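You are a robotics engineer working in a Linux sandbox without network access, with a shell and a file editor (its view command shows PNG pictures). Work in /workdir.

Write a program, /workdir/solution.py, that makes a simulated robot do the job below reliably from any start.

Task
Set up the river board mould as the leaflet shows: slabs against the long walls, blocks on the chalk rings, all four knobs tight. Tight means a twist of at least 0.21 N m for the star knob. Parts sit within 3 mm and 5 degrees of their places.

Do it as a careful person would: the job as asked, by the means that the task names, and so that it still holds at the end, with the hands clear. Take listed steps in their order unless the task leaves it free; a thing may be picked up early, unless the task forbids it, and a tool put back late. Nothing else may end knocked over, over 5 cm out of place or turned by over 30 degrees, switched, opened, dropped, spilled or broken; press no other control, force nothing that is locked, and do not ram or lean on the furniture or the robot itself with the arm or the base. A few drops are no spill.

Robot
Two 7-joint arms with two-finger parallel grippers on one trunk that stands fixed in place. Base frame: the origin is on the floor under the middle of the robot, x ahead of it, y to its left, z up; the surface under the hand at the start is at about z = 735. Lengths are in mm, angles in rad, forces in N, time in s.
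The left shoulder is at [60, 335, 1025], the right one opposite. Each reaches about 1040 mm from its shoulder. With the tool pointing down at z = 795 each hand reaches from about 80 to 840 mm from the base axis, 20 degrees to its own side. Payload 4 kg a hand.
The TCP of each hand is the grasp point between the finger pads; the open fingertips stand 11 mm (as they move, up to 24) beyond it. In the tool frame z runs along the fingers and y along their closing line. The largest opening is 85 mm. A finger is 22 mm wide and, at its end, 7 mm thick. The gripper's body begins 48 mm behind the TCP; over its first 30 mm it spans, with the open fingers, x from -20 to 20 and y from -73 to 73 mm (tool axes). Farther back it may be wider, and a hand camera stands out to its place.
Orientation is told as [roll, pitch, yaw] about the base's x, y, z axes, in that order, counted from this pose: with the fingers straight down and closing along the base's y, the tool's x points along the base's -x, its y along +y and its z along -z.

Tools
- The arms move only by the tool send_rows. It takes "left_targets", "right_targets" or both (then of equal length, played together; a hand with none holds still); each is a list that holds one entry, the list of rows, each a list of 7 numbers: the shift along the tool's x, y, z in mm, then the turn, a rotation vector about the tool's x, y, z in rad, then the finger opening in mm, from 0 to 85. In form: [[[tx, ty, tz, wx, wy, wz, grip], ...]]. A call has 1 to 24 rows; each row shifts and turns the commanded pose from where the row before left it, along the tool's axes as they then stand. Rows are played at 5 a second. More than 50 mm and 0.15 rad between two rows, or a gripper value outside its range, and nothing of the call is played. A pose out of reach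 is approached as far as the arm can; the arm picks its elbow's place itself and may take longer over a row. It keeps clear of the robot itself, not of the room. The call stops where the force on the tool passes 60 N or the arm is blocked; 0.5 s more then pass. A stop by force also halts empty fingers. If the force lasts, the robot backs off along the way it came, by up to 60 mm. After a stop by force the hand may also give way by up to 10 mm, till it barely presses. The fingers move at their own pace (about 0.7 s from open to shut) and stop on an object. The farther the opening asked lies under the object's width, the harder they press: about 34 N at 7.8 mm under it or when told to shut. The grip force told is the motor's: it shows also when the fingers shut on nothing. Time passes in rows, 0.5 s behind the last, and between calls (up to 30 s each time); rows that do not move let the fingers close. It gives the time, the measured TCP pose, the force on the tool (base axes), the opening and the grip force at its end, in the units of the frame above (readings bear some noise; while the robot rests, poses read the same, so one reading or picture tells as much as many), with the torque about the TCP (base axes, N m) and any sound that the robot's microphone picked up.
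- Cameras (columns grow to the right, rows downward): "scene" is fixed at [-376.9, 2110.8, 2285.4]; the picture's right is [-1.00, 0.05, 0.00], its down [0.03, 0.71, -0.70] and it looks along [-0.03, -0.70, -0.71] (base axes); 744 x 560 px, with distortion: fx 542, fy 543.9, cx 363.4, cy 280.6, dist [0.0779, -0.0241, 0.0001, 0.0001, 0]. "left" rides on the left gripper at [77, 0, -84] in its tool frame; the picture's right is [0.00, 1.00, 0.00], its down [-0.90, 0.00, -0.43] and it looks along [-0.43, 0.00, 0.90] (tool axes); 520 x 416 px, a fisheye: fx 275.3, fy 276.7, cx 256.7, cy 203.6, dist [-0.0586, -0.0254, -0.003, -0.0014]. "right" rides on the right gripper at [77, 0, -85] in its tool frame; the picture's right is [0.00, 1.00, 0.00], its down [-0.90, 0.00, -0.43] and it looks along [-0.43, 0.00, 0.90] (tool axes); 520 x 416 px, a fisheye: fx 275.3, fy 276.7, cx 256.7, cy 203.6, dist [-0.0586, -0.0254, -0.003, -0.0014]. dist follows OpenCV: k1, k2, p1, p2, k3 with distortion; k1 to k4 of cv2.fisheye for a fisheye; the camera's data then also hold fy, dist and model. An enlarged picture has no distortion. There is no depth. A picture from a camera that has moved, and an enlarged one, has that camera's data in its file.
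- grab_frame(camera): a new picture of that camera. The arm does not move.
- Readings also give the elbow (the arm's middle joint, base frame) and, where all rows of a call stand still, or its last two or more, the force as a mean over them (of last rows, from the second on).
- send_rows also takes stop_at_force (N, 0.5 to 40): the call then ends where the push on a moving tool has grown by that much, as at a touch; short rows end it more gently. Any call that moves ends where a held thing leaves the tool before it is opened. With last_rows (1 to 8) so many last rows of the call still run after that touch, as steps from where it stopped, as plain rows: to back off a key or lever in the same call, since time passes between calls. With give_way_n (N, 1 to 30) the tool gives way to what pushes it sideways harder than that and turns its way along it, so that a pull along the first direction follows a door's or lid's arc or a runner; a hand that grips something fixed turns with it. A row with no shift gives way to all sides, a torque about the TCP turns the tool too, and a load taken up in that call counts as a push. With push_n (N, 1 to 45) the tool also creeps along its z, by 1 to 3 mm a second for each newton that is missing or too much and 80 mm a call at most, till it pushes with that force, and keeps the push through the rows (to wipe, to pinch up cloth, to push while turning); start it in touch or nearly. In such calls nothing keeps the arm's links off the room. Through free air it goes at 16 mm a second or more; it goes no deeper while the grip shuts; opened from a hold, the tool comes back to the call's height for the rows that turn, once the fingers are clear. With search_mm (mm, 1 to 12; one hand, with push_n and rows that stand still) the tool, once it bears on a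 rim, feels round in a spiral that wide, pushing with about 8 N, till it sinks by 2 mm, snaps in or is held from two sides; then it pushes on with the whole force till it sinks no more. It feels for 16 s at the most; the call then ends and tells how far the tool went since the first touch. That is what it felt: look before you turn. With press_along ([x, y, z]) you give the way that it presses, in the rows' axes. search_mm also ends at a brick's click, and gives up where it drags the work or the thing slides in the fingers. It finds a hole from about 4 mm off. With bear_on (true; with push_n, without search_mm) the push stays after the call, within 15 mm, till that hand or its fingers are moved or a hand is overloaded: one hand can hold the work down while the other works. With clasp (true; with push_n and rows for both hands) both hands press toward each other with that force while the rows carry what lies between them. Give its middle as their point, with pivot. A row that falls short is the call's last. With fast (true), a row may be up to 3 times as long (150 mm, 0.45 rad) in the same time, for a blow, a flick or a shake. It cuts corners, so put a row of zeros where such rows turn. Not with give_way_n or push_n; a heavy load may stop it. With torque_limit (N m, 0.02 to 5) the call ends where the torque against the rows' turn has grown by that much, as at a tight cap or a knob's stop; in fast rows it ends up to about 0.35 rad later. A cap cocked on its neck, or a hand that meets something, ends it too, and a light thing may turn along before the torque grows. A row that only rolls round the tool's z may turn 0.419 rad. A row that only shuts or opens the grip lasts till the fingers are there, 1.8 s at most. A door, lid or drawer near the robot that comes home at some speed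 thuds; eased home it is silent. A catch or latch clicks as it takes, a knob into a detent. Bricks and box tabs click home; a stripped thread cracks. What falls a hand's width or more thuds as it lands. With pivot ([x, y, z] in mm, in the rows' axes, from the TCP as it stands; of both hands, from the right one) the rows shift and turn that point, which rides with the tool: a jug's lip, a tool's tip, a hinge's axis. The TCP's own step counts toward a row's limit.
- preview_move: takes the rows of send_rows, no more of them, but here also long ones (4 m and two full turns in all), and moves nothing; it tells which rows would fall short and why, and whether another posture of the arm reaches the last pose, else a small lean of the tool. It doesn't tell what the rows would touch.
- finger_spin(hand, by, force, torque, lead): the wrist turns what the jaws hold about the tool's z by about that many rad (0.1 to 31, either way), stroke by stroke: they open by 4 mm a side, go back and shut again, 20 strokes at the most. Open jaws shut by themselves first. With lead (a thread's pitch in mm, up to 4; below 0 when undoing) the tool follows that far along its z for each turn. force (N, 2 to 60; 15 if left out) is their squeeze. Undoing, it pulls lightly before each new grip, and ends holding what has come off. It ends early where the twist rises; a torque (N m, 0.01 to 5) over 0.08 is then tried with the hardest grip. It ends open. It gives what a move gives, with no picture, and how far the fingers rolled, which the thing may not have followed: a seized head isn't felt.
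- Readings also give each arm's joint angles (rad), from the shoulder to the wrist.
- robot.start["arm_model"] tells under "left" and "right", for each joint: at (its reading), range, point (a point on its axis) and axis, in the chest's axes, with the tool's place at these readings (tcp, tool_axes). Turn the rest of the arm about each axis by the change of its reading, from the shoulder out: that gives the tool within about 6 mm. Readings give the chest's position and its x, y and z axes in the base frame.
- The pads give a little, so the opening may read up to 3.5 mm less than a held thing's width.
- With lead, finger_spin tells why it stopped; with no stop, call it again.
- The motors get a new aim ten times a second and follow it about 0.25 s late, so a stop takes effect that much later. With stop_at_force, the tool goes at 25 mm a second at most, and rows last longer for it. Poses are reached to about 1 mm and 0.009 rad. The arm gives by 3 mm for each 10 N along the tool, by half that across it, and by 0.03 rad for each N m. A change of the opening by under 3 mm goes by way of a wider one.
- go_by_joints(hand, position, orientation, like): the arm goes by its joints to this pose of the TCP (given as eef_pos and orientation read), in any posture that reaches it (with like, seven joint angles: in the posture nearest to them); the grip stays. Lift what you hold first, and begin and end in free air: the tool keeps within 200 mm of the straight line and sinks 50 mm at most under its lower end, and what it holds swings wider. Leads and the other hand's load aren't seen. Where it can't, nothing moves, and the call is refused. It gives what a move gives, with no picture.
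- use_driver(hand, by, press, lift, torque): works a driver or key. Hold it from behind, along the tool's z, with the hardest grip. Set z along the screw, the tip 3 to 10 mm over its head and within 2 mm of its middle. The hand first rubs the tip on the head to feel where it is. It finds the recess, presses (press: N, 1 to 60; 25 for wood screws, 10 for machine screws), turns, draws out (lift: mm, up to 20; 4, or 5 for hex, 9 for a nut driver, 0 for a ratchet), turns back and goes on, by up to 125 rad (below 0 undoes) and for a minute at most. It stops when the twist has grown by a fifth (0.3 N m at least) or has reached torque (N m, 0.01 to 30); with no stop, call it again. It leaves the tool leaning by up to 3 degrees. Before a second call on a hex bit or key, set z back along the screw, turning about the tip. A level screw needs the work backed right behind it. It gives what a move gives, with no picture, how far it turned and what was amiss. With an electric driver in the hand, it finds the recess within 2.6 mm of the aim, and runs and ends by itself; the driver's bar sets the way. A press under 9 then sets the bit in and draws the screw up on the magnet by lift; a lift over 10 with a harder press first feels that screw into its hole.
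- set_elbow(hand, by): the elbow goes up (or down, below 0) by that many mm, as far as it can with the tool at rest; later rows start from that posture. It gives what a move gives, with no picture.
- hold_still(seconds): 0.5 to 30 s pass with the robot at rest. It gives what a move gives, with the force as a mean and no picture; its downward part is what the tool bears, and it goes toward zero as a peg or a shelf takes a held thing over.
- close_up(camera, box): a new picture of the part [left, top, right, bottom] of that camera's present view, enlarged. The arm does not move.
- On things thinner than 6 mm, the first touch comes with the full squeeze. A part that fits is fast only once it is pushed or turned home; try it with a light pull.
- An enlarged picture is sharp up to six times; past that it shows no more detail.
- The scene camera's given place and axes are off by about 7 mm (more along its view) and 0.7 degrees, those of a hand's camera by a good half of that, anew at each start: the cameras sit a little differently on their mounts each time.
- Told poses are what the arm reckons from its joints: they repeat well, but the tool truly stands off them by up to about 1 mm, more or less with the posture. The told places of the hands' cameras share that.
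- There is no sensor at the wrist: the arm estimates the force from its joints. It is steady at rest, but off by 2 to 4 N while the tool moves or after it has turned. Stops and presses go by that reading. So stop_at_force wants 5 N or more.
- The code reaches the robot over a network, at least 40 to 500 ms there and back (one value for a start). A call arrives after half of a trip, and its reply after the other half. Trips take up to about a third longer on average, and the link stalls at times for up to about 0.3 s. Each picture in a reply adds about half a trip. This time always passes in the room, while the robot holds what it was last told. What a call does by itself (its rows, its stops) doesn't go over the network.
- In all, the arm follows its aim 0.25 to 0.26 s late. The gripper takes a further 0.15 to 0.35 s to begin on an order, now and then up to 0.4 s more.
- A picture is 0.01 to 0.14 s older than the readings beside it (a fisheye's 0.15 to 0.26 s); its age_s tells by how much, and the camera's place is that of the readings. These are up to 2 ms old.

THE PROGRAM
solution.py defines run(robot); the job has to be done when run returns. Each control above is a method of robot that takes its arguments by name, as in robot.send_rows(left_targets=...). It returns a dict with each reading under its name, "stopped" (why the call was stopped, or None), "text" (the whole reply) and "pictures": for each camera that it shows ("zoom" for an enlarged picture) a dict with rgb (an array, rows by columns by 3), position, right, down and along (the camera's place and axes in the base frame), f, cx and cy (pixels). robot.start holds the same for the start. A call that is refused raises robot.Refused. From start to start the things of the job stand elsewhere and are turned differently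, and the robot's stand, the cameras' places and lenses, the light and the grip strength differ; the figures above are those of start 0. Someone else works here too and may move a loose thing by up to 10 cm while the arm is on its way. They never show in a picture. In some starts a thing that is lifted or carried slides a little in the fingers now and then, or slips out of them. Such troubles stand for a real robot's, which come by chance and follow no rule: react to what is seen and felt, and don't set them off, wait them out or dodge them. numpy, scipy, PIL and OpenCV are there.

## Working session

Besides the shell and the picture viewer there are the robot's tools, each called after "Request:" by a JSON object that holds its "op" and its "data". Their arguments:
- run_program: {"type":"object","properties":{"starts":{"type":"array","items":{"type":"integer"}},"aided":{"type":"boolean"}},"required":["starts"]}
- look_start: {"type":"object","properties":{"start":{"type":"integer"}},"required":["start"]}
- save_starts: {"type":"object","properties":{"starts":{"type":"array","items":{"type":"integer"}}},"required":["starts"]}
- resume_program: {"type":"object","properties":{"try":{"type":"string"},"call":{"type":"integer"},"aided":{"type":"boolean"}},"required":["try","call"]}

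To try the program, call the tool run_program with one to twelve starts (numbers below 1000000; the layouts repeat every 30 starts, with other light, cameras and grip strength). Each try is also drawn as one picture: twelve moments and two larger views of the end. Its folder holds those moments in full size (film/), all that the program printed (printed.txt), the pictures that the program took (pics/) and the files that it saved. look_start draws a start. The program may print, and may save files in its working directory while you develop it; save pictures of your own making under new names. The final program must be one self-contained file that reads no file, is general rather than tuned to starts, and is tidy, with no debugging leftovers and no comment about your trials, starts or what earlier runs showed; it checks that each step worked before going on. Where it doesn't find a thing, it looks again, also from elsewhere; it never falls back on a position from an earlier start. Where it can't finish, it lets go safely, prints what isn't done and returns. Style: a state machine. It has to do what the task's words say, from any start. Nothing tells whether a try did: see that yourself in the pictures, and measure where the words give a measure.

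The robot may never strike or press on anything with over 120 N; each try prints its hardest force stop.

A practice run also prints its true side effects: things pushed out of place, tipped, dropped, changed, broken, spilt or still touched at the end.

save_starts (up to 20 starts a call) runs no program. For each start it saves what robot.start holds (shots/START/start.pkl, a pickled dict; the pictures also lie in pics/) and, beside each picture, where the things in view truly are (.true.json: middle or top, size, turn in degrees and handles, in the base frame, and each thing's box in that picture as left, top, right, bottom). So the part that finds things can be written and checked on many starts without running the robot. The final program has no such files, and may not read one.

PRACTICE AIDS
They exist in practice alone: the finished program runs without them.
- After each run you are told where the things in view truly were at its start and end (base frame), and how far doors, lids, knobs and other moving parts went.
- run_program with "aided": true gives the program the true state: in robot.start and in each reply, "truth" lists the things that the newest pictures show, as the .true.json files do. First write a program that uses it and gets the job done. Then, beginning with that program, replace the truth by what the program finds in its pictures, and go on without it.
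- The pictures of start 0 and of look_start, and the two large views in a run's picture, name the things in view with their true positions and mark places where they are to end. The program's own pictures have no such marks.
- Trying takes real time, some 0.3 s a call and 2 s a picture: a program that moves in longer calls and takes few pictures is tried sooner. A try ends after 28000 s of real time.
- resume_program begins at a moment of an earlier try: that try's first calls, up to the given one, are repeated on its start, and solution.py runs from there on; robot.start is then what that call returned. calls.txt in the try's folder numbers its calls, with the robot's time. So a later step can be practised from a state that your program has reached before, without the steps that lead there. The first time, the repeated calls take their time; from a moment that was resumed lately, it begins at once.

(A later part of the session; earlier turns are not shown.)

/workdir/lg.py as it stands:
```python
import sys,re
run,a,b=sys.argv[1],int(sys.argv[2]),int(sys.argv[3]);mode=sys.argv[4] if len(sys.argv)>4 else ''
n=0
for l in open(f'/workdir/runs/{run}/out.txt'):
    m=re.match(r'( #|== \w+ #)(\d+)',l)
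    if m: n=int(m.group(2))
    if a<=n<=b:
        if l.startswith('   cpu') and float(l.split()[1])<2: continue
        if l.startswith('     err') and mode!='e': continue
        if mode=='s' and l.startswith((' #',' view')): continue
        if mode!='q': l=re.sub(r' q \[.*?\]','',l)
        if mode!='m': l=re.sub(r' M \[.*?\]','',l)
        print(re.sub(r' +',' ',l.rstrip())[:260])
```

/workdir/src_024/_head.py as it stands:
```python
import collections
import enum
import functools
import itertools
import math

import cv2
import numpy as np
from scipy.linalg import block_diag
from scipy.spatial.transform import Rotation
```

```bash
cd /workdir && python lg.py 034_start172 101 108 | grep -v "^ view" | cut -c1-200; echo ....; python lg.py 034_start172 188 238 s | grep -v "^ view" | grep -v "part [bkcs][lnp]" | cut -c1-170 | grep -v cpu | head -60
```

```text
== CHOOSE #101 t 221
 plan short wall [371.89 145.27 772.99] yaw 0.4 up [ -0. 0. 100.] r0.86 left cost 0.6 hold [ 0. 0. 17.3] lean 0 roll 0 open 12/28/24 left short wall
== APPROACH #101 t 221
 #102 224.0 go<travel l [371.4, 145.3, 836.1] [0.0, 0.004, -3.133] F [0.1, 0.0, 0.0] gap 28.0 0.0
 plan short wall [371.78 145.26 772.99] yaw 0.7 up [ -0. 0. 100.] r0.83 left cost 0.6 hold [ 0. 0. 17.3] lean 0 roll 0 open 12/28/24 left short wall
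== GRASP #103 t 224
 #104 225.2 go<settle l [371.5, 145.2, 836.3] [0.0, 0.006, -3.133] F [0.0, -0.5, -0.3] gap 28.0 0.0
 #105 228.4 grasp<<module> l [372.0, 145.0, 793.9] [0.005, 0.007, -3.134] F [-0.5, -1.7, 1.5] gap 28.0 0.0 stopped in row 11 (left hand): the force on the tool changed by as much as was asked; the com
!! GRASP: a finger met something beside a short wall
 short wall [-157.77 151.69 3.98] yaw 0.3 up [ 0.01 0.02 100. ] r0.83 None | plate [530.69 -5.24 769. ] yaw 0.4 up [ -0
== RECOVER #105 t 228
 #106 229.2 grip<recover l [372.3, 145.6, 794.1] [-0.003, -0.003, -3.124] F [-1.3, -0.9, 1.2] gap 28.0 0.0
 #107 231.8 go<rise l [372.1, 145.6, 894.0] [-0.003, -0.002, -3.126] F [1.0, 0.4, -0.8] gap 28.0 0.1
 short wall [-157.77 151.69 3.98] yaw 0.3 up [ 0.01 0.02 100. ] r0.83 None | plate [530.69 -5.24 769. ] yaw 0.4 up [ -0
== CHOOSE #107 t 232
 plan short wall [388.34 272.61 772.99] yaw -0.2 up [ 0. 0. 100.] r0.64 left cost 0.7 hold [ 0. 0. 17.3] lean 0 roll 0 open 12/28/24 left short wall
== APPROACH #107 t 232
 #108 235.3 go<travel l [388.2, 272.8, 835.7] [0.004, -0.004, 3.14] F [0.1, -2.0, -0.2] gap 28.0 0.0
 plan short wall [389.51 273.17 772.99] yaw 0.3 up [ 0. 0. 100.] r0.82 left cost 0.6 hold [ 0. 0. 17.3] lean 0 roll 0 open 12/28/24 left short wall
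....
== CHOOSE #188 t 385
 plan slab [ 510.4 -232.55 763.99] yaw -0.0 up [ 0. 0. 100.] r0.72 right cost 4.5 hold [30. 1.15 18.62] lean 0 roll 0 open 48/60/52 near slab
== APPROACH #188 t 385
 plan slab [ 510.21 -232.36 763.99] yaw -0.3 up [ -0. -0. 100.] r0.83 right cost 4.3 hold [30. 1.15 18.62] lean 0 roll 0 open 48/60/52 near slab
== GRASP #190 t 390
 slab [ -20.84 -227.98 -4.93] yaw -0.1 up [ -0.1 0.42 100. ] r0.83 None | plate [530.39 -4.66 769. ] yaw 0.0 up [ -0
== CARRY #195 t 397
!! CARRY: the arm was stopped on its way
 slab [ -20.84 -227.98 -4.93] yaw -0.1 up [ -0.1 0.42 100. ] r0.83 None | plate [530.39 -4.66 769. ] yaw 0.0 up [ -0
== RECOVER #196 t 399
 slab [ -23.65 -203.6 131.48] yaw -8.8 up [ 0.3 -0.02 100. ] r0.83 None | plate [530.39 -4.66 769. ] yaw 0.0 up [ -0
== SEARCH #198 t 401
 plate [530.39 -4.66 769. ] yaw 0.0 up [ -0.01 -0.02 100. ]
== CHOOSE #206 t 422
 plan slab [ 534.31 -237.63 763.99] yaw -18.0 up [ -0. 0. 100.] r0.77 right cost 6.5 hold [30. 1.15 18.62] lean 0 roll 0 open 48/64/52 near slab
== APPROACH #206 t 422
 plan slab [ 534.52 -238.17 763.99] yaw -18.1 up [ -0. 0. 100.] r0.88 right cost 6.2 hold [30. 1.15 18.62] lean 0 roll 0 open 48/64/52 near slab
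== GRASP #209 t 433
 slab [ 3.76 -233.47 -4.9 ] yaw -18.1 up [ 0.14 0.74 100. ] r0.88 None | plate [530.39 -4.66 769. ] yaw 0.0 up [ -0
== CARRY #214 t 440
 slab [ 3.76 -233.47 -4.9 ] yaw -18.1 up [ 0.14 0.74 100. ] r0.88 None | plate [530.39 -4.66 769. ] yaw 0.0 up [ -0
== ALIGN #215 t 445
 held shift [-0.59 -0.42 0.12] turn [-0.1 0.03 0.01] r0.98
 held shift [ 0.15 -0.02 0.07] turn [ 0.02 0.1 -0.01] r0.98
!! ALIGN: the slab cannot be put down as it is held
 slab [-19.25 -0.13 57.99] yaw -89.6 up [ -0. -0.49 100. ] r0.98 None | plate [530.28 -4.55 769. ] yaw -0.0 up [ -
== RECOVER #218 t 448
 slab [-19.25 -0.13 57.99] yaw -89.6 up [ -0. -0.49 100. ] r0.98 None | plate [530.28 -4.55 769. ] yaw -0.0 up [ -
== CARRY #219 t 451
 slab [-19.25 -0.13 57.99] yaw -89.6 up [ -0. -0.49 100. ] r0.98 None | plate [530.28 -4.55 769. ] yaw -0.0 up [ -
== ALIGN #220 t 454
 held shift [-0.1 0.23 0.07] turn [0.03 0. 0. ] r0.98
 held shift [-0.15 -0.09 0.02] turn [-0. -0.02 -0.13] r0.98
 slab [-19.17 0.39 57.54] yaw -90.0 up [ 0.05 -0.26 100. ] r0.98 None | plate [530.27 -4.48 769. ] yaw -0.1 up [ -
== INSERT #224 t 459
 slab [-19.17 -0.02 10.84] yaw -90.0 up [ 0.05 -0.26 100. ] r0.98 None | plate [530.27 -4.48 769. ] yaw -0.1 up [ -
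== RELEASE #227 t 467
 slab [-19.17 -0.02 10.84] yaw -90.0 up [ 0.05 -0.26 100. ] r0.98 None | plate [530.27 -4.48 769. ] yaw -0.1 up [ -
== CHECK #229 t 471
 slab [-19.89 0.57 11. ] yaw -90.3 up [ 0.01 0.02 100. ] r0.89 None | plate [529.99 -4.54 769. ] yaw -0.1 up [ -
== CHOOSE #230 t 471
 plan slab [510.1 -3.93 780. ] yaw -90.4 up [ 0. 0. 100.] r0.89 right cost 6.2 hold [30. 1.15 18.62] lean 0 roll 0 open 48/64/52 near slab
== DRAG #230 t 471
 slab [-37.09 0.6 11. ] yaw -90.2 up [ 0. -0. 100.] r0.83 None | plate [529.99 -4.54 769. ] yaw -0.1 up [ -
== CHECK #237 t 486
 slab [-37.36 0.77 11. ] yaw -90.2 up [ 0.01 0.02 100. ] r0.80 near slab | plate [530.28 -4.75 769. ] yaw -0.1 up [ -
== CHOOSE #238 t 486
 plan block [400.35 42.34 761.99] yaw -0.2 up [ 0. 0. 100.] r0.76 right cost 0.7 hold [ 0. 0. 20.3] lean 0 roll 0 open 24/40/34 near right block
== APPROACH #238 t 486
```

```bash
cd /workdir; wc -l src/*; cat src/_head.py; cat src/i_job.py
```

```text
    14 src/_head.py
   106 src/a_geom.py
    81 src/b_view.py
   206 src/c_edges.py
   195 src/d_parts.py
   281 src/e_find.py
   188 src/f_arm.py
   302 src/g_bench.py
   327 src/h_plan.py
    74 src/h_screw.py
   547 src/i_job.py
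  2321 total
import collections
import enum
import functools
import itertools
import math
import operator

import cv2
import numpy as np
from scipy.linalg import block_diag
from scipy.spatial import cKDTree
from scipy.spatial.transform import Rotation


# ---------------------------------------------------------------- the job, as a state machine

State = enum.Enum("State", "UNFOLD FIND_PLATE CALIBRATE SURVEY SEARCH FIND_MOULD CHOOSE APPROACH GRASP CARRY ALIGN INSERT "
                           "RELEASE CHECK DRAG START_THREAD REGRIP SPIN TIGHTEN CHECK_KNOB INSPECT RECOVER PUT_ASIDE "
                           "HAND_OVER SET_DOWN FINISH DONE")

# Where the left hand looks from: x and y from the plate's middle, height and yaw. The right hand mirrors them.
PLATE_STATIONS = [(-20, 0, 915, 40), (-50, 0, 930, 160), (-20, 0, 915, 270)]
TABLE_STATIONS = [(-200, 70, 960, 20), (-170, 200, 970, 270), (30, 300, 970, 270), (30, 330, 970, 90), (-150, 380, 970, 90)]

MOST_SETBACKS, MOST_SURVEYS = 30, 5


class Job:
    """Each state has a method of its name, which does that step, checks it and gives the next state."""

    def __init__(self, robot):
        self.robot = robot
        self.arms = [Arm(robot, side) for side in ("left", "right")]
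        self.arms[0].other, self.arms[1].other = self.arms[::-1]
        self.views = [View(robot.start["pictures"][arm.side], arm) for arm in self.arms]
        self.arm = self.bench = self.plan = self.dragging = self.part = self.held = self.inspected = None
        self.setbacks = 0
        self.tries = collections.Counter()

    def step(self, state):
        try:
            return getattr(self, state.name.lower())()
        except (Setback, self.robot.Refused) as trouble:
            print(f"{state.name}: {trouble}")
            self.setbacks += 1
            if state is State.FINISH:
                return State.DONE
            return State.RECOVER if self.setbacks < MOST_SETBACKS + 4 else State.FINISH

    # ------------------------------------------------------------ getting about

    def unfold(self):
        for arm in self.arms:
            arm.unfold([420 + 40 * (self.setbacks % 3), (400 - 60 * (self.setbacks % 2)) * arm.sign, 1060])
        return State.FIND_PLATE

    def travel(self, arm, goal, **options):
        """Take a hand, with what it holds, over everything to a pose."""
        arm.raise_elbow()
        if self.bench is None or self.bench.board is None:
            arm.go(goal, **options)
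        elif self.held is None or arm is not self.arm:
            arm.go(*route(arm, goal, self.bench.relief()), **options)
        else:
            kind = self.part.kind
            arm.go(*route(arm, goal, self.bench.relief(self.part), carrying_height(kind), carry(self.held, kind.hull)), **options)

    def park(self, arm):
        goal = pointing_down([480, 470 * arm.sign, 1000], 90 * arm.sign)
        if apart(arm.tool, goal)[0] > 20:
            self.travel(arm, goal)

    def use(self, arm):
        self.park(arm.other)
        self.arm = arm

    def rise(self, height=SAFE_Z):
        """Take the fingertips straight up to a height."""
        self.arm.go(with_tips_at(self.arm.aim, self.arm.gap, height), step=16, rest=2)

    def look_from(self, place, yaw):
        """A picture from above a place, or from as near to it as the arm gets with ease."""
        arm, home = self.arm, np.array([420, 200 * self.arm.sign, place[2]])
        poses = [pointing_down(place + share * (home - place), yaw) for share in np.linspace(0, 1, 16)]
        if self.held is None:
            arm.opening = 85.0
        self.travel(arm, next((pose for pose in poses if arm.strain(pose) < 1), poses[-1]), rest=2)
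        return arm.look()

    def look_from_station(self, x, y, z, yaw):
        middle = carry(self.bench.plate, PLATE_MIDDLE)
        return self.look_from(np.array([middle[0] + x, middle[1] + y * self.arm.sign, z]), yaw * self.arm.sign)

    def look_round(self, place, height=960, ahead=40, yaws=(60, 170, 280)):
        return [self.look_from(np.r_[place[:2] + ahead * about(EZ, yaw)[:2, 0], height], yaw) for yaw in self.arm.sign * np.array(yaws)]

    def look_at(self, part):
        return self.arm.look(part.place, 44) if part.kind.round else self.arm.look()

    # ------------------------------------------------------------ finding things

    def find_plate(self):
        plate = None if self.tries["plate"] else spot_plate(self.views)
        self.tries["plate"] += 1
        if plate is None:
            self.views = []
            for arm in self.arms:
                self.use(arm)
                self.views += [self.look_from(np.array([x, 120 * arm.sign, 1020]), yaw * arm.sign)
                               for x, yaw in ((420, 0), (520, 60 + 30 * (self.tries["plate"] % 3)))]
            plate = spot_plate(self.views)
        if plate is None:
            raise Setback("the plate was not found")
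        self.bench = Bench(plate)
        return State.CALIBRATE

    def calibrate(self):
        """Learn from the plate how each camera sits on its hand and how it shows colours, and look over the table."""
        bench, views = self.bench, []
        for arm in self.arms:
            self.use(arm)
            wide, near = [], []
            for station in PLATE_STATIONS:
                wide.append(self.look_from_station(*station))
                near.append(arm.look(carry(bench.plate, 20 * EZ), 110))
            plate, quality = fit_camera(arm, bench.plate, wide + near)
            if quality < 0.6:
                self.bench = None
                raise Setback("the plate did not show clearly")
            bench.plate = plate
            views += wide + [self.look_from_station(*station) for station in TABLE_STATIONS]
        return self.take_stock(views)

    def survey(self):
        """Look over the whole table again."""
        views, sway = [], 25 * (self.tries["survey"] % 3 - 1)
        for arm in sorted(self.arms, key=lambda arm: arm is not self.arm):
            self.use(arm)
            views += [self.look_from_station(x, y + sway, z, yaw + sway / 2) for x, y, z, yaw in PLATE_STATIONS + TABLE_STATIONS]
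        self.tries["survey"] += 1
        self.bench.measure_plate(best_views(views, self.bench.plate[:3, 3]))
        return self.take_stock(views)

    def take_stock(self, views):
        bench = self.bench
        bench.map_surroundings(views)
        bench.parts = bench.seated()
        chart = Chart(views, bench.plate[:2, 3] - (265, 540), bench.plate[:2, 3] + (200, 560), 3.0)
        for kind in KIT:
            bench.find(kind, chart)
        return State.CHOOSE

    def search(self):
        """Look round the place where a part was lost, then from farther out, and then over the whole table."""
        bench, kind, place, views = self.bench, self.part.kind, self.part.place, []
        known = len(bench.parts)
        for thorough, ring in enumerate([(), (985, -30, (310, 220, 130, 40))]):
            views += self.look_round(place, *ring)
            bench.find(kind, Chart(views, place[:2] - 220, place[:2] + 220, 2.5), thorough)
            if len(bench.parts) > known:
                return State.CHOOSE
        return State.SURVEY if self.tries["survey"] < MOST_SURVEYS else State.CHOOSE

    def find_mould(self):
        """Look for the mould after it has been moved."""
        self.tries["mould"] += 1
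        views = self.look_round(carry(self.bench.plate, PLATE_MIDDLE), 990)
        if self.tries["mould"] > 6 or not self.bench.find_plate_again(views):
            raise Setback("the mould was not found again")
        return State.CHOOSE if self.held is None else State.CARRY

    # ------------------------------------------------------------ choosing and fetching a part

    def choose(self):
        """Pick the next step of the leaflet, the part for it and the hand."""
        bench, slots = self.bench, self.bench.open_slots()
        if self.setbacks >= MOST_SETBACKS:
            return State.FINISH
        rounds = 1 if bench.goals(KNOB) else 2
        slack = [knob for knob in bench.seated(KNOB) if knob.screwing.times_tight < rounds]
        if slack:
            self.part = min(slack, key=lambda knob: knob.screwing.arm is not self.arm)
            self.tries[self.part.slot] += 1
            return State.REGRIP if self.tries[self.part.slot] < 5 else State.FINISH
        if (not slots or slots[0].kind is BAR and not bench.seated(BAR)) and self.inspected != len(slots):
            return State.INSPECT
        if not slots:
            return State.FINISH
        kind, self.inspected = slots[0].kind, None
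        self.tries[kind] += 1
        if self.tries[kind] > 3 * KIT[kind] + 6:
            return State.FINISH
        parts = [part for part in bench.loose(kind) if bench.on_plate(part)] or bench.loose(kind)
        if not parts:
            return State.SURVEY if self.tries["survey"] < MOST_SURVEYS else State.FINISH
        return self.choose_move(parts)

    def choose_move(self, parts):
        """Find the move that brings one of these parts on, or that clears the way for it."""
        bench, arms, kind = self.bench, self.arms, parts[0].kind
        for self.part in parts if kind is SLAB else []:
            self.dragging = plan_slab_drag(bench, arms, self.part)
            if self.dragging:
                return State.DRAG
        self.part = parts[self.tries[kind] % len(parts)]
        strays = [part for part in bench.loose() if part.kind is not kind and bench.on_plate(part)]
        self.plan = plan_away(bench, arms, strays) or plan_next(bench, arms, parts)
        if self.plan is None and self.part.lies_flat:
            self.dragging = plan_freeing(bench, arms, self.part)
            if self.dragging:
                return State.DRAG
        self.plan = self.plan or plan_away(bench, arms, bench.hemming(self.part))
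        if self.plan is None:
            bench.parts.remove(self.part)
            return State.SEARCH
        self.part = self.plan.part
        return State.APPROACH

    def approach(self):
        """Go over the part and see where it lies now."""
        bench, part = self.bench, self.part
        self.use(self.plan.arm)
        for _ in range(3):
            self.arm.opening = self.plan.opening
            above = over_part(self.plan)
            self.travel(self.arm, above, rest=2)
            if not self.relocate(part, self.look_at(part)):
                bench.parts.remove(part)
                return State.SEARCH
            drop = self.plan.drop
            goals = bench.goals(part.kind) if drop.slot else [] if drop.taking else [(None, drop.target)]
            self.plan = plan_move(bench, [self.arm], [part], goals)
            if self.plan is None:
                return State.CHOOSE
            distance, angle = apart(over_part(self.plan), above)
            if distance < 20 and angle < 20:
                return State.GRASP
        return State.CHOOSE

    def relocate(self, part, view):
        """Fit a part anew in a fresh picture, and in the earlier ones too if it has not moved. False if it is gone."""
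        bench = self.bench
        pose, rating = bench.locate(part.kind, part.pose, [view], part)
        if rating < (0.4 if part.kind.round else np.clip(part.rating - 0.1, 0.4, 0.55)):
            return False
        part.views = [view] + (part.views[:3] if size(pose[:3, 3] - part.place) < 7 else [])
        if max(part.tilt, angle_between(pose[:3, 2], EZ)) > 1 and len(part.views) > 1:
            pose = bench.locate(part.kind, pose, part.views, part)[0]
        part.pose, part.rating = pose, rating
        return True

    def grasp(self):
        arm, plan, part = self.arm, self.plan, self.part
        arm.opening = plan.opening
        arm.settle(over_part(plan))
        arm.move(plan.tool, step=5, stop_at_force=10)
        if apart(arm.tool, plan.tool)[0] > 3:
            raise Setback(f"a finger met something beside a {self.part.kind.name}")
        arm.grip(plan.hold.width - 12)
        part.views = []
        if not self.grips():
            raise Setback(f"the fingers did not close on a {self.part.kind.name}")
        part.pose = squared(part.pose, arm.tool, plan.held)
        if plan.drop.slot:
            self.bench.fit_gripped(part, arm.tool, self.look_at(part))
        arm.strength, self.held = arm.squeeze, inverse(arm.tool) @ part.pose
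        arm.go(shifted(arm.aim, 30 * EZ), step=10)
        return State.CARRY

    def grips(self):
        """Whether the fingers stand as they would on the part."""
        kind, spare = self.part.kind, self.arm.gap - self.plan.hold.width
        may_be_askew = kind.round and not self.plan.drop.slot
        return (-7.0 if kind is KNOB else -3.5) < spare < (7.0 if may_be_askew else 2.5) and self.arm.squeeze > 5

    def carry(self):
        seat = self.seat()
        self.travel(self.arm, lifted(seat, self.part.kind, seat @ self.held), rest=2)
        if not self.grips():
            raise Setback(f"a {self.part.kind.name} slipped out")
        return State.ALIGN if self.plan.drop.slot else State.HAND_OVER if self.plan.drop.taking else State.SET_DOWN

    def seat(self):
        """The tool's pose when the held part is at its place."""
        drop = self.plan.drop
        if drop.slot is None:
            return drop.tool
        target = landing(drop.slot, self.bench.target(drop.slot))
        return Part(self.part.kind, drop.tool @ self.held).nearest_way(target) @ inverse(self.held)

    # ------------------------------------------------------------ putting it in place

    def align(self):
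        """Measure the part in the fingers and its place below, and bring the one just over the other."""
        arm, bench, part, slot = self.arm, self.bench, self.part, self.plan.drop.slot
        for _ in range(4):
            part.pose = arm.tool @ self.held
            views = [arm.look()] + ([self.look_at(part)] if part.kind.round else [])
            if bench.fit_held(part, arm.tool, views[-1]) and self.tries[part, "slid"] < 3:
                self.tries[part, "slid"] += 1
                return State.PUT_ASIDE
            self.held = inverse(arm.tool) @ part.pose
            if not bench.measure_plate(views):
                return State.FIND_MOULD
            for guide in bench.guides(part.kind):
                bench.refresh(guide, views)
            above = shifted(self.seat(), (slot.entry + (20 if part.kind.round else 7)) * EZ)
            if arm.strain(above) == math.inf or bench.relief(part).room(shifted(self.seat(), 2.5 * EZ), arm.gap) < 0:
                raise Setback(f"the {part.kind.name} cannot be put down as it is held")
            distance, angle = apart(arm.tool, above)
            if distance < 2.5 and angle < 1.5:
                arm.settle(above)
                return State.INSERT
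            arm.go(above, step=12, rest=2)
        raise Setback(f"the {part.kind.name} could not be lined up")

    def insert(self):
        """Lower the part, slowly where it enters its guides and where it lands."""
        arm, kind, entry, seat = self.arm, self.part.kind, self.plan.drop.slot.entry, self.seat()
        if kind is KNOB:
            arm.sink(seat, (entry + 3, 5), (entry - 3, 2))
            if abs(arm.tool[2, 3] - seat[2, 3] - entry) > 4:
                raise Setback("the knob did not meet its stud")
            return State.START_THREAD
        entered = arm.sink(seat, (entry + 3, 5)) and (not entry or arm.wriggle(seat, entry + 2, max(entry - 4, 0)))
        if entered:
            arm.sink(seat, (4, 5), (-2, 2))
        if arm.tool[2, 3] - seat[2, 3] > 3 or not self.grips():
            raise Setback(f"the {kind.name} did not go down")
        self.part.pose = arm.tool @ self.held
        return State.RELEASE

    def release(self):
        self.held = None
        self.arm.grip(self.plan.drop.opening)
        self.rise(max(SAFE_Z, top_of(self.part) + 15))
        return State.CHECK

    def check(self):
        """See where the part has ended up."""
        bench, part, view = self.bench, self.part, self.look_at(self.part)
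        rating, goals = 0.0, [goal for goal in bench.goals(part.kind) if size(goal[1][:3, 3] - part.place) < 25]
        for slot, target in goals:
            if not part.kind.round and bench.measure_plate([view]):
                target = bench.target(slot)
            level = frame([*part.place[:2], target[2, 3]], swing(part.pose[:3, 2], EZ) @ part.pose[:3, :3])
            pose, rating = best_fit(part.kind, [level], [view], bench.blockers(part), RESTING, 4.0,
                                    part.kind.seated_edges, 0.8)
            if rating > 0.5:
                part.pose, part.rating = grooves_sorted(part.kind, pose, [view]), rating
                part.slot = slot if part.sits_at(target) else None
                part.misses += part.slot is None
        if rating <= 0.5 and not self.relocate(part, view):
            bench.parts.remove(part)
            return State.SEARCH
        return State.CHOOSE

    def drag(self):
        """Slide a part with the fingertips: a slab to its wall, or a part away from what hems it in."""
        drag, part = self.dragging, self.part
        self.use(drag.arm)
        arm, lying = drag.arm, part.pose
        arm.opening = DRAG_GAP
        self.travel(arm, shifted(drag.tools[0], 50 * EZ), rest=2)
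        if not self.relocate(part, arm.look()):
            self.bench.parts.remove(part)
            return State.SEARCH
        if apart(part.pose, lying)[0] > 3:
            return State.CHOOSE
        start, *onward = (shifted(tool, part.place - lying[:3, 3]) for tool in drag.tools)
        arm.sink(start, (5, 5), (0.5, 2))
        if arm.tool[2, 3] - start[2, 3] > 3:
            raise Setback(f"the fingertips did not come down on the {part.kind.name}")
        arm.move(*(shifted(tool, -DRAG_DEPTH * EZ) for tool in [start] + onward), step=4)
        arm.go(shifted(arm.aim, 7 * EZ), step=2)
        self.rise()
        part.views = []
        starts = [part_way(part.pose, drag.goal, share) for share in np.linspace(0, 1, 5)]
        part.pose = best_fit(part.kind, starts, [arm.look()], self.bench.blockers(part), RESTING, 4.0)[0]
        return State.CHECK

    # ------------------------------------------------------------ knobs

    def start_thread(self):
        """Press the knob on its stud and turn it until the thread takes it down."""
        arm, knob, slot, strokes = self.arm, self.part, self.plan.drop.slot, self.plan.drop.strokes
        seat, sweep = self.bench.target(slot), min(180, strokes.high - strokes.low)
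        if (arm.tool @ self.held)[2, 3] - seat[2, 3] > slot.entry - 1.5:
            arm.press([arm.aim] * 2, 6, search_mm=3)
        axis = frame(((arm.tool @ self.held)[:3, 3] + seat[:3, 3]) / 2)
        arm.press([axis @ frame(rot=about(EZ, -angle)) @ inverse(axis) @ arm.aim
                   for angle in np.linspace(0, sweep, math.ceil(sweep / 8.3) + 1)[1:]], 5)
        knob.pose = arm.tool @ self.held
        if knob.place[2] - seat[2, 3] > 8.5:
            raise Setback("the knob's thread did not take")
        knob.slot, self.held = slot, None
        knob.screwing = Screwing(arm, strokes, knob, seat)
        return State.SPIN

    def regrip(self):
        """Come down round a knob that is on its stud."""
        knob, screwing = self.part, self.part.screwing
        self.use(screwing.arm)
        arm, screwing.angle = self.arm, screwing.strokes.high - 30
        arm.opening = KNOB_OPENING
        self.travel(arm, screwing.tool(screwing.angle, 40), rest=2)
        if not self.measure_knob():
            return State.FIND_MOULD
        arm.move(screwing.tool(screwing.angle, screwing.height), step=5, stop_at_force=10)
        if apart(arm.tool, screwing.tool(screwing.angle, screwing.height))[0] > 3:
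            raise Setback("a finger met the knob")
        return State.TIGHTEN

    def measure_knob(self):
        """See how high the knob stands on its stud and how its star is turned. False if the mould has moved."""
        bench, knob, views = self.bench, self.part, [self.arm.look(), self.look_at(self.part)]
        if not bench.measure_plate(views):
            return False
        seat = bench.target(knob.slot)
        starts = [seat @ frame(height * EZ, about(EZ, spin)) for height in (0, 5) for spin in (0, 20, 40)]
        pose, rating = best_fit(KNOB, starts, views[1:], bench.blockers(knob), stiffness([0.4, 0.4, 3], [0.1, 0.1, 10]), 3.0)
        if rating < 0.35:
            raise Setback("the knob does not show on its stud")
        knob.pose = pose
        knob.screwing.note(seat)
        return True

    def spin(self):
        """Run the knob down with a light grip, until it stays behind in the fingers."""
        while self.part.screwing.turned < 14 * 360:
            if not self.part.screwing.stroke():
                return State.TIGHTEN
        self.let_go_of_knob()
        return State.FINISH

    def tighten(self):
        """Turn on with a firm grip. The star only forces the fingers apart at about twice the twist that is asked."""
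        if not self.part.screwing.forces_fingers_apart():
            return State.SPIN
        self.let_go_of_knob()
        return State.CHECK_KNOB

    def check_knob(self):
        """A knob only counts as tight if it sits on its bar."""
        if not self.measure_knob():
            return State.FIND_MOULD
        if self.part.screwing.height > 2.5:
            raise Setback("a knob binds before it is down")
        self.part.screwing.times_tight += 1
        return State.CHOOSE

    def let_go_of_knob(self):
        self.arm.grip(KNOB_OPENING)
        self.rise(top_of(self.part) + 25)

    # ------------------------------------------------------------ trouble, and the end

    def recover(self):
        """Back straight up, and go on from what the hand holds."""
        arm, part = self.arm, self.part
        if arm:
            arm.failures.append(arm.goal)
        for each in self.arms:
            each.back_out()
        if self.held is not None and self.grips():
            self.tries[part] += 1
            arm.go(lifted(arm.aim, part.kind, arm.aim @ self.held), step=10)
            return State.CARRY if self.tries[part] % 2 and self.plan.drop.slot else State.PUT_ASIDE
        lost = self.held is not None
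        if lost:
            part.pose, self.held = arm.tool @ self.held, None
            self.bench.parts.remove(part)
        if arm:
            arm.grip(max(arm.opening, arm.gap + 4 * (arm.squeeze > 2)))
            self.rise(SAFE_Z + 20)
        if self.bench is None or self.bench.board is None:
            return State.UNFOLD
        return State.SEARCH if lost else State.CHOOSE

    def put_aside(self):
        """Choose a free spot of the board for the held part, so that it can be taken anew."""
        spots = free_spots(self.bench, self.part, 8)
        drop = plan_drop(self.arm, self.part.kind, self.plan.hold, spots, self.bench.relief(self.part))
        if drop is NO_DROP:
            raise Setback("there is no free spot")
        self.plan = self.plan._replace(drop=drop)
        return State.CARRY

    def hand_over(self):
        """Let the other hand take a part that had rolled over, so that it can be set down upright."""
        giver, taker, part, hold = self.arm, self.arm.other, self.part, self.plan.drop.taking
        taker.opening, leaving = hold.width + HANDING_PLAY, taker
        self.travel(taker, backed_off(giver.tool @ self.held @ hold.pose), rest=2)
        starts = [giver.tool @ frame(rot=about(EY, swung)) @ self.held for swung in (0, -6, 6, -14, 14)]
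        part.pose = best_fit(part.kind, starts, [giver.look(), taker.look()], [], stiffness([3, 1, 5], [1, 8, 1], giver.tool[:3, :3]))[0]
        tool = part.pose @ hold.pose
        try:
            taker.go(backed_off(tool, 55), step=15)
            if taker.move(tool, step=5, stop_at_force=TOUCH) and taker.grip(hold.width - 12) and abs(taker.gap - hold.width) < 4:
                self.arm, self.held, leaving = taker, inverse(hold.pose), giver
                self.plan = self.plan._replace(arm=taker, hold=hold, held=self.held)
        finally:
            leaving.grip(max(leaving.opening, leaving.gap + HANDING_PLAY / 2))
            leaving.go(backed_off(leaving.aim), step=15)
            self.park(leaving)
        if leaving is taker or not self.grips():
            raise Setback(f"the {part.kind.name} was not handed over")
        return State.PUT_ASIDE

    def set_down(self):
        """Put the part on its free spot by touch, however it may have slid, and press it level."""
        arm, part, drop = self.arm, self.part, self.plan.drop
        arm.sink(drop.tool, (25, 5), (-2, 3))
        arm.press([arm.aim] * 3, TOUCH)
        early = arm.tool[2, 3] - drop.tool[2, 3]
        if early > part.kind.depths[0] + 3 or not self.grips() or early > 4 and self.stands_on_something():
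            self.bench.uneven.append(drop.target)
            raise Setback(f"the {part.kind.name} did not come to stand")
        part.pose, part.moved_aside = drop.tool @ self.plan.held, True
        return State.RELEASE

    def stands_on_something(self):
        """Whether the held part, although it is pressed down, shows clearly higher than it would stand on its spot."""
        bench, part, standing = self.bench, self.part, self.plan.drop.tool @ self.plan.held
        part.pose = self.arm.tool @ self.held
        view = self.look_at(part)
        bench.fit_held(part, self.arm.tool, view)
        starts = [standing, frame([*part.place[:2], standing[2, 3]], standing[:3, :3])]
        rating = best_fit(part.kind, starts, [view], bench.blockers(part), RESTING, 4.0, part.look, 0.9)[1]
        return part.place[2] > standing[2, 3] + 4 and part.rating > max(0.6, rating + 0.2) and len(bench.uneven) < 3

    def inspect(self):
        """Look the mould over before the bars go on, and at the end. What is off its place counts as loose again."""
        bench = self.bench
        views = self.look_round(carry(bench.plate, PLATE_MIDDLE), 915)
        if not bench.measure_plate(views):
            return State.FIND_MOULD
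        for part in bench.seated(LEVEL) if bench.seated(BAR) else bench.seated(SLAB) + bench.seated(BLOCK):
            if not (bench.refresh(part, views) and part.sits_at(bench.target(part.slot), 0.4)):
                part.slot = None
        self.inspected = len(bench.open_slots())
        return State.CHOOSE

    def finish(self):
        """Let go of whatever is still held where it touches down, take the hands away and tell what is left."""
        undone = [slot.name for slot in (self.bench.open_slots() if self.bench else LEAFLET)]
        undone += [f"tightening the {knob.slot.name}" for knob in (self.bench.seated(KNOB) if self.bench else [])
                   if not knob.screwing.times_tight]
        print("Not done: " + ", ".join(undone) if undone else "The mould is set up.")
        if self.held is not None:
            self.arm.sink(self.arm.aim, (TABLE_Z - self.arm.aim[2, 3], 4))
            self.release()
        for arm in self.arms:
            self.park(arm)
        return State.DONE


def run(robot):
    job, state = Job(robot), State.UNFOLD
    while state is not State.DONE:
        state = job.step(state)
```

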